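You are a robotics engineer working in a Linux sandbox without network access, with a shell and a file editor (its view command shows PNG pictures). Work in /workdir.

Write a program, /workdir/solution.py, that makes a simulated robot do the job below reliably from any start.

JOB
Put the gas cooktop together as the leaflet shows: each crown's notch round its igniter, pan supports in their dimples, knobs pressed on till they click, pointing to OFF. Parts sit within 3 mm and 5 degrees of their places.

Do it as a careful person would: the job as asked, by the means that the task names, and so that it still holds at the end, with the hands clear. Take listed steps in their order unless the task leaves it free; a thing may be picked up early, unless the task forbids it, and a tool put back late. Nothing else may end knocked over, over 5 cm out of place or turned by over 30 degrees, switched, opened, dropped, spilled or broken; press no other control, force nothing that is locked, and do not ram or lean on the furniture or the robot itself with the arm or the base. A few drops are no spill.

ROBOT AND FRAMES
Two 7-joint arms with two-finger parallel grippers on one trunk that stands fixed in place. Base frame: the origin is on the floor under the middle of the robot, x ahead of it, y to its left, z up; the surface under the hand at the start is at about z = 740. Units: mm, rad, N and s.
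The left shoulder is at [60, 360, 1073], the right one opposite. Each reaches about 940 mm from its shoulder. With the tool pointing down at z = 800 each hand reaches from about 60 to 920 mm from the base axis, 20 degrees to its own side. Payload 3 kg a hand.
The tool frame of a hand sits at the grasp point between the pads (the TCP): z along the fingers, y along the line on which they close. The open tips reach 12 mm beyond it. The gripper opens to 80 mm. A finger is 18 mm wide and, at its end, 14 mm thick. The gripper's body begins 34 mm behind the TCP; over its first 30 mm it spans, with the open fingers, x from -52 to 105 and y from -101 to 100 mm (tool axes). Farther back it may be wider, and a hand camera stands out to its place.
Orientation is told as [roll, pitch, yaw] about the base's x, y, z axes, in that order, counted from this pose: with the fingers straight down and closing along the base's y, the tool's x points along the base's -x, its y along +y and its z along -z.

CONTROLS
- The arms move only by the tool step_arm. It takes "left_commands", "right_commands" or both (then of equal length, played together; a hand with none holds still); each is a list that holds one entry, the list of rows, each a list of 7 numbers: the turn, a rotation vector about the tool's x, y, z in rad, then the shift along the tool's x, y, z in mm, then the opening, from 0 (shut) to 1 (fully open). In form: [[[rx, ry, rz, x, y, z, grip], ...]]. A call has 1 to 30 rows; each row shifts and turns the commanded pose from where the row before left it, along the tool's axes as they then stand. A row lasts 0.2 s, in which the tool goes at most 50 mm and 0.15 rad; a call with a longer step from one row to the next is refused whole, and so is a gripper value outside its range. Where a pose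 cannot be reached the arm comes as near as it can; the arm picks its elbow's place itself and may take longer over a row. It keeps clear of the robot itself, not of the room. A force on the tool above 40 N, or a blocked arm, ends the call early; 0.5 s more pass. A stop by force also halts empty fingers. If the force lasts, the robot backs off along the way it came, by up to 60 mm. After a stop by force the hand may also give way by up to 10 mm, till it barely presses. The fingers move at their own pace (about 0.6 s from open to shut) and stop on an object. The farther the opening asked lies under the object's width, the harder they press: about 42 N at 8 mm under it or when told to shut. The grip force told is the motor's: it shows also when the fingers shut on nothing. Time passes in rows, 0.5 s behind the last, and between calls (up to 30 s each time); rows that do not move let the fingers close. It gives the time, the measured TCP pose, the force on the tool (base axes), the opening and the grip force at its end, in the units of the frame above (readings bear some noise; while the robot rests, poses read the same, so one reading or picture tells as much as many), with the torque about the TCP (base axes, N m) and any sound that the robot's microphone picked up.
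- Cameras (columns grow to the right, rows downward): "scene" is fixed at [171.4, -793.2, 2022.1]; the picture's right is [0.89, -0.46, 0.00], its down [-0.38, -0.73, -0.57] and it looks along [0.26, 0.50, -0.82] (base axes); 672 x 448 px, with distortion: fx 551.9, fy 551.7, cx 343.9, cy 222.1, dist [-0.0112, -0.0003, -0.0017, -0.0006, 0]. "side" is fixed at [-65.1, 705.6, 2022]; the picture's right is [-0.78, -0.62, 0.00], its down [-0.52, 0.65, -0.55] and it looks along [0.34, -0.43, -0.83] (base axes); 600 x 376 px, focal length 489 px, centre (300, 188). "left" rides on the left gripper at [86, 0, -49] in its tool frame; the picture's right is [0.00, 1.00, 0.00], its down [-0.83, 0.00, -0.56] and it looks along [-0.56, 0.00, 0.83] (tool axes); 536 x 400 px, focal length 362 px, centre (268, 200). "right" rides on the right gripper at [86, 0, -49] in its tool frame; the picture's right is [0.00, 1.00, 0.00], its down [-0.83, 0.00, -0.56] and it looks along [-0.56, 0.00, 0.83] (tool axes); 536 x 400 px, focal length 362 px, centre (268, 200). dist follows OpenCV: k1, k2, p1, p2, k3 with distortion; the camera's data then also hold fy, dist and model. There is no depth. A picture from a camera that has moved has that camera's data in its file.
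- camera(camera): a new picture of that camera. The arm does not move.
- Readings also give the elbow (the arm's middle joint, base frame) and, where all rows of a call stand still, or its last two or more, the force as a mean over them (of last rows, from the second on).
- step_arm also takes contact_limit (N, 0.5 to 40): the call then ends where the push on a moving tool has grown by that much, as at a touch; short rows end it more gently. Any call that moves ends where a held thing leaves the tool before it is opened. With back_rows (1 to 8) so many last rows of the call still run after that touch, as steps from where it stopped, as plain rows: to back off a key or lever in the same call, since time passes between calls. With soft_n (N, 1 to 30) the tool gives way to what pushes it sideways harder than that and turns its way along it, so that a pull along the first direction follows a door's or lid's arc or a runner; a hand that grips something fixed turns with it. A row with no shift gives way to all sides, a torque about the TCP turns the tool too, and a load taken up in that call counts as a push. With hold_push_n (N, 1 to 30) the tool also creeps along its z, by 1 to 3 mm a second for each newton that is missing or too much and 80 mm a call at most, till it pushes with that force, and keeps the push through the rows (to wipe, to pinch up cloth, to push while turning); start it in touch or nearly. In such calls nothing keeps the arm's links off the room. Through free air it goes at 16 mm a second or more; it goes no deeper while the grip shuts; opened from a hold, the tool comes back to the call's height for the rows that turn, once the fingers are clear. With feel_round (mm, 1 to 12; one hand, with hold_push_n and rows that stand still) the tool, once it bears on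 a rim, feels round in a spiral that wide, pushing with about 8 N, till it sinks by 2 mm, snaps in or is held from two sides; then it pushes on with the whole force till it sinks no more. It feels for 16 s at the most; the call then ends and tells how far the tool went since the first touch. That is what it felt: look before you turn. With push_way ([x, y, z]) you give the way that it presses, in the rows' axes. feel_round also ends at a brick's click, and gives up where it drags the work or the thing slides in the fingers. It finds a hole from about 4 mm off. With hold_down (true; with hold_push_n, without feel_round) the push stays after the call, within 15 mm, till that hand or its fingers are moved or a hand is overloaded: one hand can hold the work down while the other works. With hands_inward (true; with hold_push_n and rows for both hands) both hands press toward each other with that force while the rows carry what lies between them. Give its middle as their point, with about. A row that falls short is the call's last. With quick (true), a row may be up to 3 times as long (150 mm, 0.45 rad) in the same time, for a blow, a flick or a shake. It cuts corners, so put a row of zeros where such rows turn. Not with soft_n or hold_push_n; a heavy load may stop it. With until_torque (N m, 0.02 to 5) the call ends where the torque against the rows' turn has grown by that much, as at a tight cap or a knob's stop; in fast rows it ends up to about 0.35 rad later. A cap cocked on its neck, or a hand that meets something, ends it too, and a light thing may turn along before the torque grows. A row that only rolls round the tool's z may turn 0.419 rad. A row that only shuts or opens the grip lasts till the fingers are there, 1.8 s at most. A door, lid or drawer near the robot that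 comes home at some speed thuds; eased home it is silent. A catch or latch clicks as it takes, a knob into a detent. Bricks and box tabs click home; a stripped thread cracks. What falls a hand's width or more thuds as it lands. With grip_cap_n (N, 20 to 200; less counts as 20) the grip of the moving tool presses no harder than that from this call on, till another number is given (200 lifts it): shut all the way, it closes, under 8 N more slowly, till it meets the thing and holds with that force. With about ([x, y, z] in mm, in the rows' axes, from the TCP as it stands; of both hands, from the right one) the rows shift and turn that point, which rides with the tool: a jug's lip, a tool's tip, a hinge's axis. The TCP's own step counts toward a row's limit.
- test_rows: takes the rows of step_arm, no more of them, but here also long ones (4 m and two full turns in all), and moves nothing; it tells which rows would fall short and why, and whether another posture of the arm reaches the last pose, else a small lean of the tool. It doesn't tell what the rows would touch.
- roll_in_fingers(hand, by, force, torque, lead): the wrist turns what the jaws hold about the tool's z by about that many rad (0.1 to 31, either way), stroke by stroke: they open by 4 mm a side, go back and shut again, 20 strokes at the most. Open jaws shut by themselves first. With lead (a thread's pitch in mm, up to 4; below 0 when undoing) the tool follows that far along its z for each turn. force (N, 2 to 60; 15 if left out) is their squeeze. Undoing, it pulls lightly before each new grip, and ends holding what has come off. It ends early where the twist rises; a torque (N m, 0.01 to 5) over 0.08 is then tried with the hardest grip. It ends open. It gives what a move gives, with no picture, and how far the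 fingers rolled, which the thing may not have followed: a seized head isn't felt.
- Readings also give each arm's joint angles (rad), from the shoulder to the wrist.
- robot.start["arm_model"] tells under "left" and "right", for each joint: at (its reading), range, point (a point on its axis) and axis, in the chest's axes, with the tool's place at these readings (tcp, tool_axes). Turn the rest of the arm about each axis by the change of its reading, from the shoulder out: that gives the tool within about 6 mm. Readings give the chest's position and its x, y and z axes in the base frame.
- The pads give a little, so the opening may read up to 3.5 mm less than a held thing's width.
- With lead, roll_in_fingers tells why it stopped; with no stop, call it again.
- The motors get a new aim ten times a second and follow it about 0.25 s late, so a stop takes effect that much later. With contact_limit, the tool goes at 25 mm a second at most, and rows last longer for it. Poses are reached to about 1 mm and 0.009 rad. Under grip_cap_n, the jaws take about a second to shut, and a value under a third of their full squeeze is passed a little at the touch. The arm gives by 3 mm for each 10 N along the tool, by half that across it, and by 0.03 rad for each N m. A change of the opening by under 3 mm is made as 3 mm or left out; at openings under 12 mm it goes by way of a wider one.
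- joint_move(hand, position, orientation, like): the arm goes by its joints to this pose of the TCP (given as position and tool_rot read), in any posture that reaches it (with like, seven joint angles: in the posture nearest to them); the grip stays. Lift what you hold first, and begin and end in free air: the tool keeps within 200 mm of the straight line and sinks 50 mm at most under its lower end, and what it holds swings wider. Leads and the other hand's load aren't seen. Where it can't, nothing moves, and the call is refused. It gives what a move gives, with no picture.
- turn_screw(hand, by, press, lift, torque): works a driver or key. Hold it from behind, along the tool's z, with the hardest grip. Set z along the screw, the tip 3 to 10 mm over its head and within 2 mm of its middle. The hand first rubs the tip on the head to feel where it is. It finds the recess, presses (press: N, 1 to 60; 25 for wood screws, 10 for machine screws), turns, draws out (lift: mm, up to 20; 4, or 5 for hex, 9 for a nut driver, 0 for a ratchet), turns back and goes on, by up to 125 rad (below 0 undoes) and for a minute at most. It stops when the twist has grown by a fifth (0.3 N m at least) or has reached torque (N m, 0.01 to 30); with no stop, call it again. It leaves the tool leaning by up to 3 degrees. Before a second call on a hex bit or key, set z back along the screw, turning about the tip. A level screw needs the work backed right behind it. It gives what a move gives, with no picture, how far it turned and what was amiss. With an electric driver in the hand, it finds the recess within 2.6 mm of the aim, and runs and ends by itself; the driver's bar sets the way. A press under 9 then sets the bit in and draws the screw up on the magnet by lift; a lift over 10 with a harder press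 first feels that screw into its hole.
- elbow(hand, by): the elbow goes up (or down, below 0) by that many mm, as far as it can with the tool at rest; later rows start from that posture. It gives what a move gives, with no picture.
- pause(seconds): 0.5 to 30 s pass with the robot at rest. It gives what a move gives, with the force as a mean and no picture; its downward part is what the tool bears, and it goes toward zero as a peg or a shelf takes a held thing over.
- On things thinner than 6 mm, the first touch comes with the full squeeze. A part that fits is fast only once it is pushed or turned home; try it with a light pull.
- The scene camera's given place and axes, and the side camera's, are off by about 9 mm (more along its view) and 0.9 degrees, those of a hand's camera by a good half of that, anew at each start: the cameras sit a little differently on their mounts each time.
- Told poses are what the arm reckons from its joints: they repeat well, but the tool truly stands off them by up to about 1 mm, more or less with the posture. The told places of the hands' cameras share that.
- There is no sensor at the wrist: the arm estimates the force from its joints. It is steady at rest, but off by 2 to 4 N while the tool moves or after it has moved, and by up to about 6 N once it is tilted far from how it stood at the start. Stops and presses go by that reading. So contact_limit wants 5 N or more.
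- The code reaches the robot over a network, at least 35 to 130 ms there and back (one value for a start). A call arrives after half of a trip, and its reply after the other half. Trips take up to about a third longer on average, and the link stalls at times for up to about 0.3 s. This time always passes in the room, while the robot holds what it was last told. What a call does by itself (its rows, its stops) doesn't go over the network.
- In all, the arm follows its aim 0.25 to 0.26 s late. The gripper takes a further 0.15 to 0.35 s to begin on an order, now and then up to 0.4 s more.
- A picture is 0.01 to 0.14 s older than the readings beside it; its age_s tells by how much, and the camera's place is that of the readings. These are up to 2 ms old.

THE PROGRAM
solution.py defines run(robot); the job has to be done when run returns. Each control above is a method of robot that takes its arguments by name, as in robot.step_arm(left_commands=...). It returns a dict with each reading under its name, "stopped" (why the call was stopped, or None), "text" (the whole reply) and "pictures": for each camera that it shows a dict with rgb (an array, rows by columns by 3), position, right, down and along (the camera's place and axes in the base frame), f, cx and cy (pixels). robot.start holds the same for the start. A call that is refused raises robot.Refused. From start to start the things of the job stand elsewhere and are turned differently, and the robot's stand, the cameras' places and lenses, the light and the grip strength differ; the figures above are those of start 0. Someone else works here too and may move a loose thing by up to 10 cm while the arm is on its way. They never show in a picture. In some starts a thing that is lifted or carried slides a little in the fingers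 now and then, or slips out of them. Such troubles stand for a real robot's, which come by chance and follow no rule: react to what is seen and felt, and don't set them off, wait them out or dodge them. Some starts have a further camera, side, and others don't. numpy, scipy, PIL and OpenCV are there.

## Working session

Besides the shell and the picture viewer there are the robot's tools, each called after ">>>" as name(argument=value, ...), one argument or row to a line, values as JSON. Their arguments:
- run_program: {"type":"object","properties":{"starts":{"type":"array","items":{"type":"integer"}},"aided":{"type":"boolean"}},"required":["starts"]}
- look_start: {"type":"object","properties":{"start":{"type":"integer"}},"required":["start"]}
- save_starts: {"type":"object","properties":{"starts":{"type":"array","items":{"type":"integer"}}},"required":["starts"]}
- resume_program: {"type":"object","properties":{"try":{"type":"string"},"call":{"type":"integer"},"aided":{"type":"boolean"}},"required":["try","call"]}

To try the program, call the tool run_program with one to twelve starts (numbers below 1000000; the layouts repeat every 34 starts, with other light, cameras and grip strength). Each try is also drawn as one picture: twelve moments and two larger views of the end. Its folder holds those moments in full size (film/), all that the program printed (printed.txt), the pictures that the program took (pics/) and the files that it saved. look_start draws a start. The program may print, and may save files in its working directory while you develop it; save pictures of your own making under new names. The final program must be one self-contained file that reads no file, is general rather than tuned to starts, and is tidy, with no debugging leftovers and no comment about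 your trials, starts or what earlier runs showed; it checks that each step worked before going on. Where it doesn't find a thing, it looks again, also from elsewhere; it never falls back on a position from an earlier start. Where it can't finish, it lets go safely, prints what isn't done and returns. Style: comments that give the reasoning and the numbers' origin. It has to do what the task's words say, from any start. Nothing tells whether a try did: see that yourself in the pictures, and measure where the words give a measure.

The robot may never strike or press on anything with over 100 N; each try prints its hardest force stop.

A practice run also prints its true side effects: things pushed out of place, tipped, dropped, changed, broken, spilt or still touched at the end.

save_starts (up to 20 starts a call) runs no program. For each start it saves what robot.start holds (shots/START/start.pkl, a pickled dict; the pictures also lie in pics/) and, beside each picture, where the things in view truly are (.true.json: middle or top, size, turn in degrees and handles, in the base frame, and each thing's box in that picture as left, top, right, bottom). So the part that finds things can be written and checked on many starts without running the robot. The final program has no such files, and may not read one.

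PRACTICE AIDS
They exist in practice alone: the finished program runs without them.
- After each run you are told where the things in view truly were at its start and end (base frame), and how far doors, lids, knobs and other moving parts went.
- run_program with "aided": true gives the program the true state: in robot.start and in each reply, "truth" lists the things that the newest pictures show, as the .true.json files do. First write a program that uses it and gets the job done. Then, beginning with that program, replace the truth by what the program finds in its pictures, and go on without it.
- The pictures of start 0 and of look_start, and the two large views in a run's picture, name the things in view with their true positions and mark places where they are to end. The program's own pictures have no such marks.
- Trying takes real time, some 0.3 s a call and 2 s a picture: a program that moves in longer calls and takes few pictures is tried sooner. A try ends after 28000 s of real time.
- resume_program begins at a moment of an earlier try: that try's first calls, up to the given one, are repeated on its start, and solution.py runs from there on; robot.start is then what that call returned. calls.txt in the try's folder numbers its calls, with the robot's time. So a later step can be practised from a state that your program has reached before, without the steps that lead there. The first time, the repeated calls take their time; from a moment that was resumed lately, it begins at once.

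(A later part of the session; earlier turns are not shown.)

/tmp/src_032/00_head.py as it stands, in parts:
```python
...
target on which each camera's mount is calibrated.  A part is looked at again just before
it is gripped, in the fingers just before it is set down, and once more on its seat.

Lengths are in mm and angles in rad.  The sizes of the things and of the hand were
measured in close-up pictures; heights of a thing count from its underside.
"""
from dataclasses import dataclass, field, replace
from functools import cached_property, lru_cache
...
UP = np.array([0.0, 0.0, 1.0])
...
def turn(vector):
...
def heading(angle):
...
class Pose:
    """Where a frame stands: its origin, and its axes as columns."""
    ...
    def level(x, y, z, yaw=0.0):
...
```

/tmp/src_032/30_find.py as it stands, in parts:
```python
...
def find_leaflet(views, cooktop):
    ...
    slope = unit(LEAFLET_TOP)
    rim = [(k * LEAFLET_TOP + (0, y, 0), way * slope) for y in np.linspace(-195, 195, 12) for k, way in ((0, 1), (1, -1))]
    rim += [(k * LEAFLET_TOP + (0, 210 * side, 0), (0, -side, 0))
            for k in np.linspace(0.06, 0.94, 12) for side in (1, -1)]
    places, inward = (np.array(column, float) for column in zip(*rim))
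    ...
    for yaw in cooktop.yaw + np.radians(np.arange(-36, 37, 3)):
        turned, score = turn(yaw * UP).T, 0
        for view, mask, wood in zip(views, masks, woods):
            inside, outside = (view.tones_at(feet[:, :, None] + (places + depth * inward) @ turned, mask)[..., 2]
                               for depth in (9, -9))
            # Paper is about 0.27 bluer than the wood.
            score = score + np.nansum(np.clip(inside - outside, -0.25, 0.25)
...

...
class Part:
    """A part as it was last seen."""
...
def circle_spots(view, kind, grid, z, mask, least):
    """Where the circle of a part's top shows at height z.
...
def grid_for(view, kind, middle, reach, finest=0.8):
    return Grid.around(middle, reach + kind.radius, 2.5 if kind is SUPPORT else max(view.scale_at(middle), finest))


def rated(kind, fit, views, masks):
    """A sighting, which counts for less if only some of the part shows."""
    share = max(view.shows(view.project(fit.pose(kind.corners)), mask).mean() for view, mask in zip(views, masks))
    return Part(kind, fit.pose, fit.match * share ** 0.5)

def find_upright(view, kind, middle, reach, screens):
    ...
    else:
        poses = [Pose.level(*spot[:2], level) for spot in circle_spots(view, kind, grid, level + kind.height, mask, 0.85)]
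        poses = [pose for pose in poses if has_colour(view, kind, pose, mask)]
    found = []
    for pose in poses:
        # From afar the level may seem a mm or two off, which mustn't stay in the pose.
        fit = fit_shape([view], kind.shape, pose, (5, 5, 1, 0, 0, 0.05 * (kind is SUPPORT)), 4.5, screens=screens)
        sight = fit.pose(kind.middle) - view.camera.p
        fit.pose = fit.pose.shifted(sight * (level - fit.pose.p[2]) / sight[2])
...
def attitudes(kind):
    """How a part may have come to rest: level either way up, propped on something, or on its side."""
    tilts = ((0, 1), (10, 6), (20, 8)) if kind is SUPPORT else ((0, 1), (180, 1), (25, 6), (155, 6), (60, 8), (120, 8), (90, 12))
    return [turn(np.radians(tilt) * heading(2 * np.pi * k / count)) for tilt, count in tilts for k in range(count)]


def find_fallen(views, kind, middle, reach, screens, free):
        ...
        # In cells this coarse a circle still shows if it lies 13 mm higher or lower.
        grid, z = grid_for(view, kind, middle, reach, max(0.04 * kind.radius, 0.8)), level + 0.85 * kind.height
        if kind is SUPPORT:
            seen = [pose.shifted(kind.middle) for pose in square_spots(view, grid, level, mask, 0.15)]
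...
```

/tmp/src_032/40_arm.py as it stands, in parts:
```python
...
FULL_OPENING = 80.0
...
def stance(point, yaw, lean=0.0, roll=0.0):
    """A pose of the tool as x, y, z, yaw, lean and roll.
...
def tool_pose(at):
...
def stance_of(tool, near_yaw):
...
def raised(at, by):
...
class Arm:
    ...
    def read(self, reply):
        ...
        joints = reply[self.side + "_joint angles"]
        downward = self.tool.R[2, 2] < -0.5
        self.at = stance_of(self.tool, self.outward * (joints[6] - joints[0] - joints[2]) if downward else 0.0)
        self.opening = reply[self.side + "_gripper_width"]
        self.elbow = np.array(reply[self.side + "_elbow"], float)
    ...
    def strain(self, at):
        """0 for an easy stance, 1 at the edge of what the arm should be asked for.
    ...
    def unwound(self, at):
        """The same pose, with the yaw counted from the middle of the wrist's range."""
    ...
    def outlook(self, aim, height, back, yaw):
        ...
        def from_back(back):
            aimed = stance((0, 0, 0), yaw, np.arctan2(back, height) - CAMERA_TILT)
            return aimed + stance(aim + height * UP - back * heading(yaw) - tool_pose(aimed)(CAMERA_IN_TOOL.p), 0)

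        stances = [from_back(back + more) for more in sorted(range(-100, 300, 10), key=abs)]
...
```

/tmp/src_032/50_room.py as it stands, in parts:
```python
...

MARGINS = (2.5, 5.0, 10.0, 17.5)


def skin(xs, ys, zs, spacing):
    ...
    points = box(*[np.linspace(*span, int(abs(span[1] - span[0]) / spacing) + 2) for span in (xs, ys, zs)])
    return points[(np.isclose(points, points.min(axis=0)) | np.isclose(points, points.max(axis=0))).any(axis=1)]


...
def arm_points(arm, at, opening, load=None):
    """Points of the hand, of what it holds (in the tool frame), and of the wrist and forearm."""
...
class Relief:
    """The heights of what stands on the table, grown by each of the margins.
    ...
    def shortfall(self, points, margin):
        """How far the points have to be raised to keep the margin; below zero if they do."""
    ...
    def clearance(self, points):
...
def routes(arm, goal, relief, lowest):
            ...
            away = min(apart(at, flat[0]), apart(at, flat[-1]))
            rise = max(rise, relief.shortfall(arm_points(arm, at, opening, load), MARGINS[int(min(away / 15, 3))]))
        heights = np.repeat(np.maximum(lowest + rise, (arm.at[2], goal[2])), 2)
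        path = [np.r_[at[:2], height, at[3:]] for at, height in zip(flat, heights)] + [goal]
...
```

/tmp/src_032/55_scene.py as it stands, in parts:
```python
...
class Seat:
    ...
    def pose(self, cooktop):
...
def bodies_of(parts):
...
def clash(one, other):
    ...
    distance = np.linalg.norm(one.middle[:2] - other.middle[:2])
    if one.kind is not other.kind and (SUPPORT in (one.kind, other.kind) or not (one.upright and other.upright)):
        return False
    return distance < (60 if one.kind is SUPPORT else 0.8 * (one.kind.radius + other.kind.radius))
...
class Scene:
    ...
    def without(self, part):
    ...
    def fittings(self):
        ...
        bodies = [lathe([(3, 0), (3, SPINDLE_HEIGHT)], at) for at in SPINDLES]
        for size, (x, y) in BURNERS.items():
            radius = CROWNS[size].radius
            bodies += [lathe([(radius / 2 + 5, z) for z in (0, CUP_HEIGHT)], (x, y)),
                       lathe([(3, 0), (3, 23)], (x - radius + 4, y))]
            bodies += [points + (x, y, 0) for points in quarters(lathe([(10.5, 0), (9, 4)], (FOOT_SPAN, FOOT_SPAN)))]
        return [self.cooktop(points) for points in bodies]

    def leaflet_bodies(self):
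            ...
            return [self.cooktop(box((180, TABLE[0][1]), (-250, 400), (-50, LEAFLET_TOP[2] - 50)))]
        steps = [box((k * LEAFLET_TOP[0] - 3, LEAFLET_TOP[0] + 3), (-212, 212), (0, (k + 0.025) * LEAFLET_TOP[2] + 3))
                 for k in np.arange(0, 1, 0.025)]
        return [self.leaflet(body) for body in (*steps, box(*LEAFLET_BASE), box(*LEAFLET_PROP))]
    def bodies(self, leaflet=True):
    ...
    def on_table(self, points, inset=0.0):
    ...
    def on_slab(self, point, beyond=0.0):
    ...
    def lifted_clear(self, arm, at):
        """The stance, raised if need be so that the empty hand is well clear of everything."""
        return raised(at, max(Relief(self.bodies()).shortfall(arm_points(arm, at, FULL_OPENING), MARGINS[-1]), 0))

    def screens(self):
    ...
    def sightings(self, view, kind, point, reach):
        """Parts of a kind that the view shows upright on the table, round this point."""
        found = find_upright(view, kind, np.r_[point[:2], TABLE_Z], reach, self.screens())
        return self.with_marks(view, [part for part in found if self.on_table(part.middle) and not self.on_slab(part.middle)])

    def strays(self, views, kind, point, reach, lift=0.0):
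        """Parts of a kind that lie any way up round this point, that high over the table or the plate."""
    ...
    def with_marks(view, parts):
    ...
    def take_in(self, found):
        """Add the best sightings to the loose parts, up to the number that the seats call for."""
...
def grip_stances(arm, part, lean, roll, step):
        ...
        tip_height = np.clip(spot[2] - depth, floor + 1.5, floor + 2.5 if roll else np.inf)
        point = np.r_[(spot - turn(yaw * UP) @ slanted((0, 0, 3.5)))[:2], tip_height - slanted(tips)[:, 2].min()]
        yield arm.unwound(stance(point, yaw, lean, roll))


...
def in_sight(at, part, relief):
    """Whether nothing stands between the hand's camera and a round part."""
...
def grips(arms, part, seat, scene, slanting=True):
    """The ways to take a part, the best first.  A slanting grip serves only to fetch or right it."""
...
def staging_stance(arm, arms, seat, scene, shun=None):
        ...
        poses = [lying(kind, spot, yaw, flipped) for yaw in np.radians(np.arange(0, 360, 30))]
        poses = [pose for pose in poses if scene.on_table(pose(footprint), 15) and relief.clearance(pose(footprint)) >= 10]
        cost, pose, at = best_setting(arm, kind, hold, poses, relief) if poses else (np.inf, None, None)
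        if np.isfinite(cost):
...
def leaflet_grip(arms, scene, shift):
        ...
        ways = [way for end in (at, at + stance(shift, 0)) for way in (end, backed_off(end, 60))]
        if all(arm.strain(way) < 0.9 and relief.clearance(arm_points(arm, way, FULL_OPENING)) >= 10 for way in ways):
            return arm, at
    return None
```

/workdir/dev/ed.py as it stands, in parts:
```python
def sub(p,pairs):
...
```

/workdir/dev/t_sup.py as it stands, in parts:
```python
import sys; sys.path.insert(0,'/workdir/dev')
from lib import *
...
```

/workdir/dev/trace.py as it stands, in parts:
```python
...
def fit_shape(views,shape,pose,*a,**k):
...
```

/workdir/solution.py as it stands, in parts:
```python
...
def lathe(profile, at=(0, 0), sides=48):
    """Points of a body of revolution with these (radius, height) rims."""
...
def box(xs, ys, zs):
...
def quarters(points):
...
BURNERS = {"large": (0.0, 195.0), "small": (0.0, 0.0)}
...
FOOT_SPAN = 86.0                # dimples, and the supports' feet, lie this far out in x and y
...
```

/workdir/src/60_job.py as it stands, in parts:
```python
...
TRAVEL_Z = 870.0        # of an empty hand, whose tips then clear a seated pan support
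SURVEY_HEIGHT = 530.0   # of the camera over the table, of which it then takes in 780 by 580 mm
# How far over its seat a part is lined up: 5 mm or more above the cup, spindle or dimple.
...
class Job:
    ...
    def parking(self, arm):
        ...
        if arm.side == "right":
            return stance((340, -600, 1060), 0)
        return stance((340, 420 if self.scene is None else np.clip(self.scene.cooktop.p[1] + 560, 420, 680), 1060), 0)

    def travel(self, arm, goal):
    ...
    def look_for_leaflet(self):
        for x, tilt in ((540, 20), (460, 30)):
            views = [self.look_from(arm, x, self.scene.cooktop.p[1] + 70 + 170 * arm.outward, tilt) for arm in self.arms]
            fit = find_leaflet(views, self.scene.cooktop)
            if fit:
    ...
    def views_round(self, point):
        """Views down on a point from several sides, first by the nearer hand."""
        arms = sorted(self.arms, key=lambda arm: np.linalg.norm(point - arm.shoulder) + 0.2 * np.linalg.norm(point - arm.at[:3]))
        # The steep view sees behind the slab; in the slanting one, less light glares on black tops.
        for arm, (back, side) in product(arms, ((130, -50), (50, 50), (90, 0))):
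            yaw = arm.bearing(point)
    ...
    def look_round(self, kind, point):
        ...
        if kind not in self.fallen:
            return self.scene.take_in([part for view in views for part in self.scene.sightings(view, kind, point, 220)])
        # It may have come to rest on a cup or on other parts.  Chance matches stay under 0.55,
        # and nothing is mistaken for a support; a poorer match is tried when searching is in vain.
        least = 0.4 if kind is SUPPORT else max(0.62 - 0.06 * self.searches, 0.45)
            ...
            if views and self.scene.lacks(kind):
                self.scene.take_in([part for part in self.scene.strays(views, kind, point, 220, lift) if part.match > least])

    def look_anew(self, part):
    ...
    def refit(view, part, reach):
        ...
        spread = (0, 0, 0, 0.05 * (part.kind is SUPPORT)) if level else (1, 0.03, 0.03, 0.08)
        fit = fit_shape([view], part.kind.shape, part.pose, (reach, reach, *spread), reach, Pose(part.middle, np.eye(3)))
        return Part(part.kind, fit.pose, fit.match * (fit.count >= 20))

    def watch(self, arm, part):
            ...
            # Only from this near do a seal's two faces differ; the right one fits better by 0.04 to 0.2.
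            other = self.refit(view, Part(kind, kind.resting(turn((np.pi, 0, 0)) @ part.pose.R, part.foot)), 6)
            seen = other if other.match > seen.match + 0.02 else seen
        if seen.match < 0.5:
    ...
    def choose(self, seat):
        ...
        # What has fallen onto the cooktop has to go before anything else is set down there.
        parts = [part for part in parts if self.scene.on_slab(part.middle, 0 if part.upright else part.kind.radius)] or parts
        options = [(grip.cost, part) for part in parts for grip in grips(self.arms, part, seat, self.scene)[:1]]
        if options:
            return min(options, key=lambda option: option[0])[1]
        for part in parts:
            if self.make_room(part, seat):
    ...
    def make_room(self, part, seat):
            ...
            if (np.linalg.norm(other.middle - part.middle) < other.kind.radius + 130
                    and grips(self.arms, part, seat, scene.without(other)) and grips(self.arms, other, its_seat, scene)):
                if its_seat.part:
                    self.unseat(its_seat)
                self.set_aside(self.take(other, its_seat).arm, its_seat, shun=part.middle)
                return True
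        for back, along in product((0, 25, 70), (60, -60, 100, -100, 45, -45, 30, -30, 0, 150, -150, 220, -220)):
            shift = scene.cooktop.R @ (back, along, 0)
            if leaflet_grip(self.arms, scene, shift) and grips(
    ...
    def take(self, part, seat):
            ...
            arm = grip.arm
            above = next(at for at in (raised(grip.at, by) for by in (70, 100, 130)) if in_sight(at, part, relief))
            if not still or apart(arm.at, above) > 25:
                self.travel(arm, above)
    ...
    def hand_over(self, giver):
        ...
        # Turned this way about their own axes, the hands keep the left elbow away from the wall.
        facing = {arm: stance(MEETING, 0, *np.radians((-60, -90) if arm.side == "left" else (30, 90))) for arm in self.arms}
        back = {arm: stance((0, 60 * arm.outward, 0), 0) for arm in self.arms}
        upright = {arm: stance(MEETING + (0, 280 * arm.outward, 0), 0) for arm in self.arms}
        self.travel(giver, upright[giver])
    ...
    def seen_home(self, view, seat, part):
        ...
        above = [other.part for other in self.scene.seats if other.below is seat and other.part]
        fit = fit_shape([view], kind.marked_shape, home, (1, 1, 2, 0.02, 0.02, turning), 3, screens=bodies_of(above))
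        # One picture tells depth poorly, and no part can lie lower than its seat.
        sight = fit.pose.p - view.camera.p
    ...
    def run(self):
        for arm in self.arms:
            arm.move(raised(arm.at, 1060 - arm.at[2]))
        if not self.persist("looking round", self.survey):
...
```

```bash
cd /workdir && python - <<'E'
import sys; sys.path.insert(0,'/workdir/dev')
from ed import *
sub('src/00_head.py',[
('''it is gripped, in the fingers just before it is set down, and once more on its seat.
''','''it is gripped, in the fingers just before it is set down, and once more on its seat.

A part that has been moved or has slipped is looked for anew.  One that can only be fetched
with a slanting hand is first set down on a free spot, and one that lies upside down is turned
over by passing it to the other hand.
''')])
sub('src/30_find.py',[
('''    rim = [(k * LEAFLET_TOP + (0, y, 0), way * slope) for y in np.linspace(-195, 195, 12) for k, way in ((0, 1), (1, -1))]
''','''    rim = [(k * LEAFLET_TOP + (0, y, 0), way * slope)
           for y in np.linspace(-195, 195, 12) for k, way in ((0, 1), (1, -1))]
'''),
('''        turned, score = turn(yaw * UP).T, 0
''','''        bands = [feet[:, :, None] + (places + depth * inward) @ turn(yaw * UP).T for depth in (9, -9)]
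        score = 0
'''),
('''            inside, outside = (view.tones_at(feet[:, :, None] + (places + depth * inward) @ turned, mask)[..., 2]
                               for depth in (9, -9))
''','''            inside, outside = (view.tones_at(band, mask)[..., 2] for band in bands)
'''),
('''    return Grid.around(middle, reach + kind.radius, 2.5 if kind is SUPPORT else max(view.scale_at(middle), finest))
''','''    """Cells of about a pixel; a support's 6 mm bars still show in coarser ones."""
    cell = 2.5 if kind is SUPPORT else max(view.scale_at(middle), finest)
    return Grid.around(middle, reach + kind.radius, cell)
'''),
('''    share = max(view.shows(view.project(fit.pose(kind.corners)), mask).mean() for view, mask in zip(views, masks))
''','''    corners = fit.pose(kind.corners)
    share = max(view.shows(view.project(corners), mask).mean() for view, mask in zip(views, masks))
'''),
('''        poses = [Pose.level(*spot[:2], level) for spot in circle_spots(view, kind, grid, level + kind.height, mask, 0.85)]
''','''        spots = circle_spots(view, kind, grid, level + kind.height, mask, 0.85)
        poses = [Pose.level(*spot[:2], level) for spot in spots]
'''),
('''        fit = fit_shape([view], kind.shape, pose, (5, 5, 1, 0, 0, 0.05 * (kind is SUPPORT)), 4.5, screens=screens)
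''','''        spread = (5, 5, 1, 0, 0, 0.05 * (kind is SUPPORT))
        fit = fit_shape([view], kind.shape, pose, spread, 4.5, screens=screens)
'''),
('''    tilts = ((0, 1), (10, 6), (20, 8)) if kind is SUPPORT else ((0, 1), (180, 1), (25, 6), (155, 6), (60, 8), (120, 8), (90, 12))
    return [turn(np.radians(tilt) * heading(2 * np.pi * k / count)) for tilt, count in tilts for k in range(count)]
''','''    # For each tilt (degrees), the number of directions in which it is tried.
    tilts = {0: 1, 10: 6, 20: 8} if kind is SUPPORT else {0: 1, 180: 1, 25: 6, 155: 6, 60: 8, 120: 8, 90: 12}
    return [turn(np.radians(tilt) * heading(2 * np.pi * k / count))
            for tilt, count in tilts.items() for k in range(count)]
'''),
('''        grid, z = grid_for(view, kind, middle, reach, max(0.04 * kind.radius, 0.8)), level + 0.85 * kind.height
''','''        grid = grid_for(view, kind, middle, reach, max(0.04 * kind.radius, 0.8))
        z = level + 0.85 * kind.height
'''),
])
sub('src/40_arm.py',[
('''        downward = self.tool.R[2, 2] < -0.5
        self.at = stance_of(self.tool, self.outward * (joints[6] - joints[0] - joints[2]) if downward else 0.0)
''','''        yaw = self.outward * (joints[6] - joints[0] - joints[2]) if self.tool.R[2, 2] < -0.5 else 0.0
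        self.at = stance_of(self.tool, yaw)
'''),
('''            return aimed + stance(aim + height * UP - back * heading(yaw) - tool_pose(aimed)(CAMERA_IN_TOOL.p), 0)
''','''            camera = aim + height * UP - back * heading(yaw)
            return aimed + stance(camera - tool_pose(aimed)(CAMERA_IN_TOOL.p), 0)
'''),
])
sub('src/50_room.py',[
('''    return points[(np.isclose(points, points.min(axis=0)) | np.isclose(points, points.max(axis=0))).any(axis=1)]
''','''    on_face = np.isclose(points, points.min(axis=0)) | np.isclose(points, points.max(axis=0))
    return points[on_face.any(axis=1)]
'''),
('''            rise = max(rise, relief.shortfall(arm_points(arm, at, opening, load), MARGINS[int(min(away / 15, 3))]))
''','''            margin = MARGINS[int(min(away / 15, 3))]
            rise = max(rise, relief.shortfall(arm_points(arm, at, opening, load), margin))
'''),
('''MARGINS = (2.5, 5.0, 10.0, 17.5)
''','''# Clearances, from the least that the arm's landing error of 1 mm allows to an ample one.
MARGINS = (2.5, 5.0, 10.0, 17.5)
'''),
])
sub('src/55_scene.py',[
('''    if one.kind is not other.kind and (SUPPORT in (one.kind, other.kind) or not (one.upright and other.upright)):
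''','''    may_overlap = SUPPORT in (one.kind, other.kind) or not (one.upright and other.upright)
    if one.kind is not other.kind and may_overlap:
'''),
('''        for size, (x, y) in BURNERS.items():
''','''        dimples = quarters(lathe([(10.5, 0), (9, 4)], (FOOT_SPAN, FOOT_SPAN)))
        for size, (x, y) in BURNERS.items():
'''),
('''            bodies += [points + (x, y, 0) for points in quarters(lathe([(10.5, 0), (9, 4)], (FOOT_SPAN, FOOT_SPAN)))]
''','''            bodies += [points + (x, y, 0) for points in dimples]
'''),
('''        steps = [box((k * LEAFLET_TOP[0] - 3, LEAFLET_TOP[0] + 3), (-212, 212), (0, (k + 0.025) * LEAFLET_TOP[2] + 3))
''','''        depth, _, height = LEAFLET_TOP
        steps = [box((k * depth - 3, depth + 3), (-212, 212), (0, (k + 0.025) * height + 3))
'''),
('''        return raised(at, max(Relief(self.bodies()).shortfall(arm_points(arm, at, FULL_OPENING), MARGINS[-1]), 0))
''','''        shortfall = Relief(self.bodies()).shortfall(arm_points(arm, at, FULL_OPENING), MARGINS[-1])
        return raised(at, max(shortfall, 0))
'''),
('''        return self.with_marks(view, [part for part in found if self.on_table(part.middle) and not self.on_slab(part.middle)])
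''','''        found = [part for part in found if self.on_table(part.middle) and not self.on_slab(part.middle)]
        return self.with_marks(view, found)
'''),
('''        point = np.r_[(spot - turn(yaw * UP) @ slanted((0, 0, 3.5)))[:2], tip_height - slanted(tips)[:, 2].min()]
        yield arm.unwound(stance(point, yaw, lean, roll))
''','''        x, y, _ = spot - turn(yaw * UP) @ slanted((0, 0, 3.5))
        yield arm.unwound(stance((x, y, tip_height - slanted(tips)[:, 2].min()), yaw, lean, roll))
'''),
('''        poses = [pose for pose in poses if scene.on_table(pose(footprint), 15) and relief.clearance(pose(footprint)) >= 10]
''','''        poses = [pose for pose in poses
                 if scene.on_table(pose(footprint), 15) and relief.clearance(pose(footprint)) >= 10]
'''),
('''        if all(arm.strain(way) < 0.9 and relief.clearance(arm_points(arm, way, FULL_OPENING)) >= 10 for way in ways):
''','''        if all(arm.strain(way) < 0.9 and relief.clearance(arm_points(arm, way, FULL_OPENING)) >= 10
               for way in ways):
'''),
])
sub('src/60_job.py',[
('''SURVEY_HEIGHT = 530.0 ''','''PARKING_Z = 1060.0      # the tips then clear the top of the leaflet by 40 mm
SURVEY_HEIGHT = 530.0 '''),
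('''            return stance((340, -600, 1060), 0)
        return stance((340, 420 if self.scene is None else np.clip(self.scene.cooktop.p[1] + 560, 420, 680), 1060), 0)
''','''            return stance((340, -600, PARKING_Z), 0)
        y = 420 if self.scene is None else np.clip(self.scene.cooktop.p[1] + WALLS[1] - 210, 420, 680)
        return stance((340, y, PARKING_Z), 0)
'''),
('raised(arm.at, 1060 - arm.at[2])','raised(arm.at, PARKING_Z - arm.at[2])'),
('''        for x, tilt in ((540, 20), (460, 30)):
            views = [self.look_from(arm, x, self.scene.cooktop.p[1] + 70 + 170 * arm.outward, tilt) for arm in self.arms]
''','''        middle = self.scene.cooktop.p[1] + 70
        for x, tilt in ((540, 20), (460, 30)):
            views = [self.look_from(arm, x, middle + 170 * arm.outward, tilt) for arm in self.arms]
'''),
('''        arms = sorted(self.arms, key=lambda arm: np.linalg.norm(point - arm.shoulder) + 0.2 * np.linalg.norm(point - arm.at[:3]))
''','''        arms = sorted(self.arms, key=lambda arm: np.linalg.norm(point - arm.shoulder)
                      + 0.2 * np.linalg.norm(point - arm.at[:3]))
'''),
('''            return self.scene.take_in([part for view in views for part in self.scene.sightings(view, kind, point, 220)])
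''','''            return self.scene.take_in([part for view in views
                                       for part in self.scene.sightings(view, kind, point, 220)])
'''),
('''                self.scene.take_in([part for part in self.scene.strays(views, kind, point, 220, lift) if part.match > least])
''','''                strays = self.scene.strays(views, kind, point, 220, lift)
                self.scene.take_in([part for part in strays if part.match > least])
'''),
('''        fit = fit_shape([view], part.kind.shape, part.pose, (reach, reach, *spread), reach, Pose(part.middle, np.eye(3)))
''','''        frame = Pose(part.middle, np.eye(3))
        fit = fit_shape([view], part.kind.shape, part.pose, (reach, reach, *spread), reach, frame)
'''),
('''            other = self.refit(view, Part(kind, kind.resting(turn((np.pi, 0, 0)) @ part.pose.R, part.foot)), 6)
''','''            flipped = kind.resting(turn((np.pi, 0, 0)) @ part.pose.R, part.foot)
            other = self.refit(view, Part(kind, flipped), 6)
'''),
('''        parts = [part for part in parts if self.scene.on_slab(part.middle, 0 if part.upright else part.kind.radius)] or parts
        options = [(grip.cost, part) for part in parts for grip in grips(self.arms, part, seat, self.scene)[:1]]
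''','''        parts = [part for part in parts
                 if self.scene.on_slab(part.middle, 0 if part.upright else part.kind.radius)] or parts
        options = [(grip.cost, part) for part in parts
                   for grip in grips(self.arms, part, seat, self.scene)[:1]]
'''),
('''                    and grips(self.arms, part, seat, scene.without(other)) and grips(self.arms, other, its_seat, scene)):
''','''                    and grips(self.arms, part, seat, scene.without(other))
                    and grips(self.arms, other, its_seat, scene)):
'''),
('''        for back, along in product((0, 25, 70), (60, -60, 100, -100, 45, -45, 30, -30, 0, 150, -150, 220, -220)):
''','''        sideways = (60, -60, 100, -100, 45, -45, 30, -30, 0, 150, -150, 220, -220)
        for back, along in product((0, 25, 70), sideways):
'''),
('''            above = next(at for at in (raised(grip.at, by) for by in (70, 100, 130)) if in_sight(at, part, relief))
''','''            hovers = (raised(grip.at, by) for by in (70, 100, 130))
            above = next(at for at in hovers if in_sight(at, part, relief))
'''),
('''        facing = {arm: stance(MEETING, 0, *np.radians((-60, -90) if arm.side == "left" else (30, 90))) for arm in self.arms}
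''','''        facing = {arm: stance(MEETING, 0, *np.radians((-60, -90) if arm.side == "left" else (30, 90)))
                  for arm in self.arms}
'''),
('''        fit = fit_shape([view], kind.marked_shape, home, (1, 1, 2, 0.02, 0.02, turning), 3, screens=bodies_of(above))
''','''        spread = (1, 1, 2, 0.02, 0.02, turning)
        fit = fit_shape([view], kind.marked_shape, home, spread, 3, screens=bodies_of(above))
'''),
])
E
awk 'length>110{print FILENAME":"FNR": "$0}' src/*.py; python dev/build.py dev/trace.py && python -c "import ast;ast.parse(open('solution.py').read())"
```

```text
2068 lines
```

>>> run_program(
  starts=[228,229,230,231,232,233,234,235,236,237,251,260],
)

```text
start 228: the program ran to its end; ended at 443 s after 295 calls; force stops 0; side effects: none; picture: runs/037_start228/film.png
truly, at the start (base frame, mm): large burner crown middle [791.0, 347.0, 751.0], turned 2.0 degrees; large burner cap middle [686.0, 430.0, 746.0], turned -76.0 degrees; pan support middle [508.0, 524.0, 762.0], turned -105.0 degrees; spindle seal middle [804.0, -341.0, 744.0], turned -1.0 degrees; small burner crown middle [709.0, -299.0, 751.0], turned -92.0 degrees; small burner cap middle [729.0, -411.0, 746.0], turned 121.0 degrees; pan support middle [524.0, -411.0, 762.0], turned -27.0 degrees; spindle seal middle [810.0, -155.0, 744.0], turned 41.0 degrees; cooktop knob middle [839.0, -254.0, 753.0], turned -57.0 degrees; cooktop knob middle [894.0, -485.0, 753.0], turned -17.0 degrees
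truly, at the end (base frame, mm): large burner crown middle [606.0, 160.0, 804.0], turned -89.0 degrees; large burner cap middle [605.0, 160.0, 816.0], turned -96.0 degrees; pan support middle [605.0, 160.0, 812.0], turned -180.0 degrees; spindle seal middle [660.0, -178.0, 794.0], turned 99.0 degrees; small burner crown middle [606.0, -34.0, 804.0], turned -90.0 degrees; small burner cap middle [606.0, -35.0, 816.0], turned 161.0 degrees; pan support middle [605.0, -35.0, 812.0], turned 0.0 degrees; spindle seal middle [550.0, -177.0, 794.0], turned 101.0 degrees; cooktop knob middle [660.0, -178.0, 805.0], turned -90.0 degrees; cooktop knob middle [550.0, -178.0, 805.0], turned -91.0 degrees
The cooktop is put together.
time 443 real 348 cpu 27 calls 295 pics 74

start 229: the program ran to its end; ended at 451 s after 322 calls; force stops 0; side effects: none; picture: runs/037_start229/film.png
truly, at the start (base frame, mm): large burner crown middle [549.0, 447.0, 751.0], turned -168.0 degrees; large burner cap middle [771.0, 507.0, 746.0], turned -136.0 degrees; pan support middle [361.0, 451.0, 762.0], turned -75.0 degrees; spindle seal middle [827.0, -152.0, 744.0], turned 32.0 degrees; small burner crown middle [899.0, -228.0, 751.0], turned 38.0 degrees; small burner cap middle [576.0, -393.0, 746.0], turned 173.0 degrees; pan support middle [363.0, -384.0, 762.0], turned 73.0 degrees; spindle seal middle [733.0, -451.0, 744.0], turned -87.0 degrees; cooktop knob middle [637.0, -254.0, 753.0], turned -33.0 degrees; cooktop knob middle [646.0, -132.0, 753.0], turned 115.0 degrees; leaflet middle [797.0, 143.0, 873.0], turned -91.0 degrees
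truly, at the end (base frame, mm): large burner crown middle [456.0, 210.0, 804.0], turned -90.0 degrees; large burner cap middle [455.0, 210.0, 816.0], turned -176.0 degrees; pan support middle [455.0, 210.0, 812.0], turned -90.0 degrees; spindle seal middle [400.0, -128.0, 794.0], turned 10.0 degrees; small burner crown middle [456.0, 15.0, 804.0], turned -89.0 degrees; small burner cap middle [455.0, 15.0, 816.0], turned -148.0 degrees; pan support middle [455.0, 16.0, 812.0], turned 90.0 degrees; spindle seal middle [510.0, -128.0, 794.0], turned 13.0 degrees; cooktop knob middle [510.0, -128.0, 805.0], turned -90.0 degrees; cooktop knob middle [400.0, -128.0, 805.0], turned -91.0 degrees
The cooktop is put together.
time 451 real 356 cpu 32 calls 322 pics 83

start 230: the program ran to its end; ended at 511 s after 350 calls; force stops 0; side effects: none; picture: runs/037_start230/film.png
truly, at the start (base frame, mm): large burner crown middle [625.0, 432.0, 751.0], turned -23.0 degrees; large burner cap middle [747.0, 580.0, 746.0], turned 80.0 degrees; pan support middle [436.0, 540.0, 762.0], turned -22.0 degrees; spindle seal middle [688.0, -115.0, 744.0], turned -125.0 degrees; small burner crown middle [597.0, -232.0, 751.0], turned 178.0 degrees; small burner cap middle [597.0, -315.0, 746.0], turned 26.0 degrees; pan support middle [413.0, -353.0, 762.0], turned -113.0 degrees; spindle seal middle [845.0, -109.0, 744.0], turned -85.0 degrees; cooktop knob middle [859.0, -256.0, 753.0], turned -16.0 degrees; cooktop knob middle [773.0, -369.0, 753.0], turned 90.0 degrees; leaflet middle [826.0, 165.0, 873.0], turned -92.0 degrees
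truly, at the end (base frame, mm): large burner crown middle [506.0, 260.0, 804.0], turned -91.0 degrees; large burner cap middle [505.0, 260.0, 816.0], turned 24.0 degrees; pan support middle [505.0, 260.0, 812.0], turned -90.0 degrees; spindle seal middle [450.0, -79.0, 794.0], turned 115.0 degrees; small burner crown middle [505.0, 65.0, 804.0], turned -90.0 degrees; small burner cap middle [506.0, 65.0, 816.0], turned 66.0 degrees; pan support middle [506.0, 64.0, 812.0], turned -90.0 degrees; spindle seal middle [560.0, -77.0, 794.0], turned -84.0 degrees; cooktop knob middle [450.0, -78.0, 805.0], turned -90.0 degrees; cooktop knob middle [560.0, -78.0, 805.0], turned -90.0 degrees
large cap SLIP
The cooktop is put together.
time 511 real 403 cpu 46 calls 350 pics 89

start 231: the program ran to its end; ended at 419 s after 295 calls; force stops 1, the hardest at 40 N; side effects: none; picture: runs/037_start231/film.png
truly, at the start (base frame, mm): large burner crown middle [534.0, 289.0, 751.0], turned -121.0 degrees; large burner cap middle [668.0, 415.0, 746.0], turned -178.0 degrees; pan support middle [370.0, 429.0, 762.0], turned 5.0 degrees; spindle seal middle [714.0, -454.0, 744.0], turned 127.0 degrees; small burner crown middle [691.0, -253.0, 751.0], turned 88.0 degrees; small burner cap middle [693.0, -571.0, 746.0], turned 139.0 degrees; pan support middle [447.0, -545.0, 762.0], turned 84.0 degrees; spindle seal middle [652.0, -126.0, 744.0], turned 51.0 degrees; cooktop knob middle [730.0, -327.0, 753.0], turned 86.0 degrees; cooktop knob middle [507.0, -400.0, 753.0], turned -156.0 degrees; leaflet middle [809.0, 22.0, 873.0], turned -93.0 degrees
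truly, at the end (base frame, mm): large burner crown middle [455.0, 111.0, 804.0], turned -89.0 degrees; large burner cap middle [455.0, 110.0, 816.0], turned 142.0 degrees; pan support middle [455.0, 110.0, 812.0], turned -90.0 degrees; small burner crown middle [456.0, -84.0, 804.0], turned -90.0 degrees; small burner cap middle [455.0, -85.0, 816.0], turned -162.0 degrees; pan support middle [456.0, -85.0, 812.0], turned 90.0 degrees; spindle seal middle [400.0, -227.0, 794.0], turned 111.0 degrees; cooktop knob middle [510.0, -228.0, 805.0], turned -89.0 degrees; cooktop knob middle [400.0, -228.0, 805.0], turned -89.0 degrees
The cooktop is put together.
time 419 real 332 cpu 32 calls 295 pics 74

start 232: the program ran to its end; ended at 466 s after 330 calls; force stops 0; side effects: none; picture: runs/037_start232/film.png
truly, at the start (base frame, mm): large burner crown middle [558.0, 397.0, 751.0], turned 163.0 degrees; large burner cap middle [669.0, 551.0, 746.0], turned 159.0 degrees; pan support middle [389.0, 513.0, 762.0], turned -7.0 degrees; spindle seal middle [617.0, -242.0, 744.0], turned 74.0 degrees; small burner crown middle [522.0, -227.0, 751.0], turned -93.0 degrees; small burner cap middle [746.0, -273.0, 746.0], turned -134.0 degrees; pan support middle [421.0, -411.0, 762.0], turned -94.0 degrees; spindle seal middle [635.0, -315.0, 744.0], turned 138.0 degrees; cooktop knob middle [873.0, -303.0, 753.0], turned -32.0 degrees; cooktop knob middle [590.0, -438.0, 753.0], turned 89.0 degrees; leaflet middle [726.0, 103.0, 873.0], turned -90.0 degrees
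truly, at the end (base frame, mm): large burner crown middle [456.0, 210.0, 804.0], turned -90.0 degrees; large burner cap middle [454.0, 210.0, 816.0], turned 120.0 degrees; pan support middle [455.0, 211.0, 812.0], turned -90.0 degrees; spindle seal middle [400.0, -128.0, 794.0], turned 53.0 degrees; small burner crown middle [455.0, 15.0, 804.0], turned -90.0 degrees; small burner cap middle [455.0, 15.0, 816.0], turned -94.0 degrees; pan support middle [456.0, 14.0, 812.0], turned 0.0 degrees; spindle seal middle [510.0, -128.0, 794.0], turned -142.0 degrees; cooktop knob middle [400.0, -128.0, 805.0], turned -90.0 degrees; cooktop knob middle [510.0, -128.0, 805.0], turned -90.0 degrees
pan support over the small burner: the pan support has been moved
The cooktop is put together.
time 466 real 368 cpu 33 calls 330 pics 84

start 233: the program ran to its end; ended at 601 s after 402 calls; force stops 0; side effects: none; picture: runs/037_start233/film.png
truly, at the start (base frame, mm): large burner crown middle [724.0, 433.0, 751.0], turned -48.0 degrees; large burner cap middle [890.0, 578.0, 746.0], turned 117.0 degrees; pan support middle [510.0, 485.0, 762.0], turned 129.0 degrees; spindle seal middle [760.0, -222.0, 744.0], turned 57.0 degrees; small burner crown middle [842.0, -227.0, 751.0], turned -146.0 degrees; small burner cap middle [837.0, -388.0, 746.0], turned -36.0 degrees; pan support middle [527.0, -413.0, 762.0], turned 3.0 degrees; spindle seal middle [930.0, -216.0, 744.0], turned -71.0 degrees; cooktop knob middle [843.0, -302.0, 753.0], turned 10.0 degrees; cooktop knob middle [676.0, -286.0, 753.0], turned 135.0 degrees
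truly, at the end (base frame, mm): large burner crown middle [606.0, 210.0, 804.0], turned -90.0 degrees; large burner cap middle [605.0, 210.0, 816.0], turned -63.0 degrees; pan support middle [605.0, 210.0, 812.0], turned 90.0 degrees; spindle seal middle [660.0, -128.0, 794.0], turned 57.0 degrees; small burner crown middle [605.0, 15.0, 804.0], turned -90.0 degrees; small burner cap middle [605.0, 15.0, 816.0], turned 6.0 degrees; pan support middle [605.0, 16.0, 812.0], turned 0.0 degrees; spindle seal middle [550.0, -128.0, 794.0], turned 50.0 degrees; cooktop knob middle [550.0, -128.0, 805.0], turned -90.0 degrees; cooktop knob middle [660.0, -128.0, 805.0], turned -91.0 degrees
small cap: the small cap has been moved
near knob SLIP
The cooktop is put together.
time 601 real 443 cpu 43 calls 402 pics 96

start 234: the program ran to its end; ended at 494 s after 329 calls; force stops 0; side effects: none; picture: runs/037_start234/film.png
truly, at the start (base frame, mm): large burner crown middle [713.0, 375.0, 751.0], turned 165.0 degrees; large burner cap middle [560.0, 443.0, 746.0], turned 20.0 degrees; pan support middle [353.0, 539.0, 762.0], turned -15.0 degrees; spindle seal middle [473.0, -254.0, 744.0], turned -43.0 degrees; small burner crown middle [633.0, -469.0, 751.0], turned -82.0 degrees; small burner cap middle [823.0, -323.0, 746.0], turned -65.0 degrees; pan support middle [464.0, -404.0, 762.0], turned -167.0 degrees; spindle seal middle [641.0, -196.0, 744.0], turned -8.0 degrees; cooktop knob middle [570.0, -226.0, 753.0], turned 178.0 degrees; cooktop knob middle [663.0, -281.0, 753.0], turned 103.0 degrees; leaflet middle [739.0, 49.0, 873.0], turned -94.0 degrees
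truly, at the end (base frame, mm): large burner crown middle [455.0, 210.0, 804.0], turned -90.0 degrees; large burner cap middle [455.0, 210.0, 816.0], turned 40.0 degrees; pan support middle [455.0, 210.0, 812.0], turned -90.0 degrees; spindle seal middle [510.0, -128.0, 794.0], turned -44.0 degrees; small burner crown middle [456.0, 15.0, 804.0], turned -90.0 degrees; small burner cap middle [455.0, 15.0, 816.0], turned -25.0 degrees; pan support middle [455.0, 14.0, 812.0], turned 0.0 degrees; spindle seal middle [401.0, -128.0, 794.0], turned -67.0 degrees; cooktop knob middle [400.0, -128.0, 805.0], turned -90.0 degrees; cooktop knob middle [510.0, -128.0, 805.0], turned -90.0 degrees
The cooktop is put together.
time 494 real 401 cpu 49 calls 329 pics 80

start 235: the program ran to its end; ended at 404 s after 288 calls; force stops 0; side effects: none; picture: runs/037_start235/film.png
truly, at the start (base frame, mm): large burner crown middle [562.0, 381.0, 751.0], turned -63.0 degrees; large burner cap middle [539.0, 580.0, 746.0], turned -21.0 degrees; pan support middle [377.0, 483.0, 762.0], turned -96.0 degrees; spindle seal middle [732.0, -224.0, 744.0], turned -44.0 degrees; small burner crown middle [625.0, -251.0, 751.0], turned -156.0 degrees; small burner cap middle [528.0, -434.0, 746.0], turned 80.0 degrees; pan support middle [360.0, -361.0, 762.0], turned -100.0 degrees; spindle seal middle [759.0, -377.0, 744.0], turned -76.0 degrees; cooktop knob middle [734.0, -457.0, 753.0], turned 129.0 degrees; cooktop knob middle [513.0, -317.0, 753.0], turned -47.0 degrees; leaflet middle [783.0, 104.0, 873.0], turned -78.0 degrees
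truly, at the end (base frame, mm): large burner crown middle [456.0, 210.0, 804.0], turned -89.0 degrees; large burner cap middle [454.0, 210.0, 816.0], turned -61.0 degrees; pan support middle [455.0, 210.0, 812.0], turned -90.0 degrees; spindle seal middle [400.0, -128.0, 794.0], turned -3.0 degrees; small burner crown middle [455.0, 15.0, 804.0], turned -90.0 degrees; small burner cap middle [455.0, 15.0, 816.0], turned 140.0 degrees; pan support middle [455.0, 15.0, 812.0], turned 180.0 degrees; spindle seal middle [510.0, -128.0, 794.0], turned 4.0 degrees; cooktop knob middle [510.0, -128.0, 805.0], turned -90.0 degrees; cooktop knob middle [400.0, -128.0, 805.0], turned -90.0 degrees
The cooktop is put together.
time 404 real 313 cpu 25 calls 288 pics 75

start 236: the program ran to its end; ended at 447 s after 306 calls; force stops 0; side effects: none; picture: runs/037_start236/film.png
truly, at the start (base frame, mm): large burner crown middle [740.0, 441.0, 751.0], turned -62.0 degrees; large burner cap middle [692.0, 554.0, 746.0], turned -65.0 degrees; pan support middle [457.0, 571.0, 762.0], turned 121.0 degrees; spindle seal middle [635.0, -260.0, 744.0], turned -19.0 degrees; small burner crown middle [584.0, -190.0, 751.0], turned 149.0 degrees; small burner cap middle [786.0, -223.0, 746.0], turned 88.0 degrees; pan support middle [424.0, -291.0, 762.0], turned -96.0 degrees; spindle seal middle [564.0, -404.0, 744.0], turned 93.0 degrees; cooktop knob middle [719.0, -445.0, 753.0], turned 25.0 degrees; cooktop knob middle [626.0, -317.0, 753.0], turned -79.0 degrees; leaflet middle [802.0, 139.0, 873.0], turned -100.0 degrees
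truly, at the end (base frame, mm): large burner crown middle [505.0, 260.0, 804.0], turned -91.0 degrees; large burner cap middle [505.0, 261.0, 816.0], turned -105.0 degrees; pan support middle [505.0, 260.0, 812.0], turned 90.0 degrees; spindle seal middle [450.0, -78.0, 794.0], turned 1.0 degrees; small burner crown middle [506.0, 65.0, 804.0], turned -90.0 degrees; small burner cap middle [505.0, 64.0, 816.0], turned 127.0 degrees; pan support middle [506.0, 65.0, 812.0], turned -90.0 degrees; spindle seal middle [560.0, -77.0, 794.0], turned -167.0 degrees; cooktop knob middle [450.0, -78.0, 805.0], turned -90.0 degrees; cooktop knob middle [560.0, -78.0, 805.0], turned -90.0 degrees
small crown SLIP
The cooktop is put together.
time 447 real 344 cpu 30 calls 306 pics 79

start 237: the program ran to its end; ended at 613 s after 421 calls; force stops 1, the hardest at 56 N; side effects: none; picture: runs/037_start237/film.png
truly, at the start (base frame, mm): large burner crown middle [586.0, 374.0, 751.0], turned -40.0 degrees; large burner cap middle [512.0, 512.0, 746.0], turned 88.0 degrees; pan support middle [310.0, 467.0, 762.0], turned -151.0 degrees; spindle seal middle [631.0, -540.0, 744.0], turned 25.0 degrees; small burner crown middle [611.0, -403.0, 751.0], turned -55.0 degrees; small burner cap middle [689.0, -325.0, 746.0], turned -89.0 degrees; pan support middle [434.0, -476.0, 762.0], turned -63.0 degrees; spindle seal middle [614.0, -318.0, 744.0], turned 86.0 degrees; cooktop knob middle [859.0, -258.0, 753.0], turned 55.0 degrees; cooktop knob middle [714.0, -471.0, 753.0], turned 107.0 degrees; leaflet middle [694.0, -29.0, 873.0], turned -94.0 degrees
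truly, at the end (base frame, mm): large burner crown middle [405.0, 160.0, 804.0], turned -89.0 degrees; large burner cap middle [405.0, 160.0, 816.0], turned 28.0 degrees; pan support middle [405.0, 160.0, 812.0], turned 180.0 degrees; small burner crown middle [405.0, -35.0, 804.0], turned -90.0 degrees; small burner cap middle [405.0, -35.0, 816.0], turned -109.0 degrees; pan support middle [405.0, -34.0, 812.0], turned 0.0 degrees; cooktop knob middle [350.0, -178.0, 805.0], turned -89.0 degrees; cooktop knob middle [460.0, -178.0, 805.0], turned -90.0 degrees
large crown SLIP
pan support over the large burner SLIP
near seal: the spindle seal has been moved
far knob SLIP
The cooktop is put together.
time 613 real 467 cpu 59 calls 421 pics 101

start 251: the program ran to its end; ended at 451 s after 331 calls; force stops 0; side effects: none; picture: runs/037_start251/film.png
truly, at the start (base frame, mm): large burner crown middle [367.0, 451.0, 751.0], turned 44.0 degrees; large burner cap middle [586.0, 582.0, 746.0], turned -12.0 degrees; pan support middle [428.0, 617.0, 762.0], turned -89.0 degrees; spindle seal middle [716.0, -258.0, 744.0], turned 16.0 degrees; small burner crown middle [686.0, -417.0, 751.0], turned -126.0 degrees; small burner cap middle [546.0, -361.0, 746.0], turned 14.0 degrees; pan support middle [301.0, -273.0, 762.0], turned -113.0 degrees; spindle seal middle [531.0, -250.0, 744.0], turned 64.0 degrees; cooktop knob middle [596.0, -142.0, 753.0], turned 164.0 degrees; cooktop knob middle [496.0, -192.0, 753.0], turned -72.0 degrees; leaflet middle [721.0, 141.0, 873.0], turned -97.0 degrees
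truly, at the end (base frame, mm): large burner crown middle [406.0, 260.0, 804.0], turned -90.0 degrees; large burner cap middle [405.0, 261.0, 816.0], turned -53.0 degrees; pan support middle [406.0, 260.0, 812.0], turned -90.0 degrees; spindle seal middle [460.0, -78.0, 794.0], turned 97.0 degrees; small burner crown middle [405.0, 65.0, 804.0], turned -90.0 degrees; small burner cap middle [405.0, 66.0, 816.0], turned 95.0 degrees; pan support middle [405.0, 65.0, 812.0], turned -180.0 degrees; spindle seal middle [350.0, -78.0, 794.0], turned 45.0 degrees; cooktop knob middle [350.0, -78.0, 805.0], turned -86.0 degrees; cooktop knob middle [460.0, -78.0, 805.0], turned -91.0 degrees
small cap: the small cap has been moved
far knob SLIP
The cooktop is put together.
time 451 real 361 cpu 31 calls 331 pics 87

start 260: the program ran to its end; ended at 443 s after 329 calls; force stops 2, the hardest at 45 N; side effects: none; picture: runs/037_start260/film.png
truly, at the start (base frame, mm): large burner crown middle [596.0, 229.0, 751.0], turned -130.0 degrees; large burner cap middle [721.0, 308.0, 746.0], turned 153.0 degrees; pan support middle [420.0, 302.0, 762.0], turned -96.0 degrees; spindle seal middle [823.0, -382.0, 744.0], turned -177.0 degrees; small burner crown middle [707.0, -302.0, 751.0], turned -171.0 degrees; small burner cap middle [806.0, -505.0, 746.0], turned -176.0 degrees; pan support middle [433.0, -442.0, 762.0], turned -92.0 degrees; spindle seal middle [905.0, -408.0, 744.0], turned -153.0 degrees; cooktop knob middle [752.0, -368.0, 753.0], turned 97.0 degrees; cooktop knob middle [616.0, -543.0, 753.0], turned -133.0 degrees; leaflet middle [863.0, -24.0, 873.0], turned -97.0 degrees; burner carton middle [1005.0, 370.0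, 790.0], turned -81.0 degrees
truly, at the end (base frame, mm): large burner crown middle [506.0, 60.0, 804.0], turned -90.0 degrees; large burner cap middle [505.0, 61.0, 816.0], turned 112.0 degrees; pan support middle [506.0, 60.0, 812.0], turned -90.0 degrees; spindle seal middle [560.0, -277.0, 794.0], turned 124.0 degrees; small burner crown middle [506.0, -135.0, 804.0], turned -90.0 degrees; small burner cap middle [505.0, -135.0, 816.0], turned -136.0 degrees; pan support middle [506.0, -134.0, 812.0], turned -90.0 degrees; spindle seal middle [450.0, -278.0, 794.0], turned -93.0 degrees; cooktop knob middle [560.0, -278.0, 805.0], turned -91.0 degrees; cooktop knob middle [450.0, -278.0, 805.0], turned -90.0 degrees
small crown: the small crown has been moved
The cooktop is put together.
time 443 real 351 cpu 28 calls 329 pics 87
```

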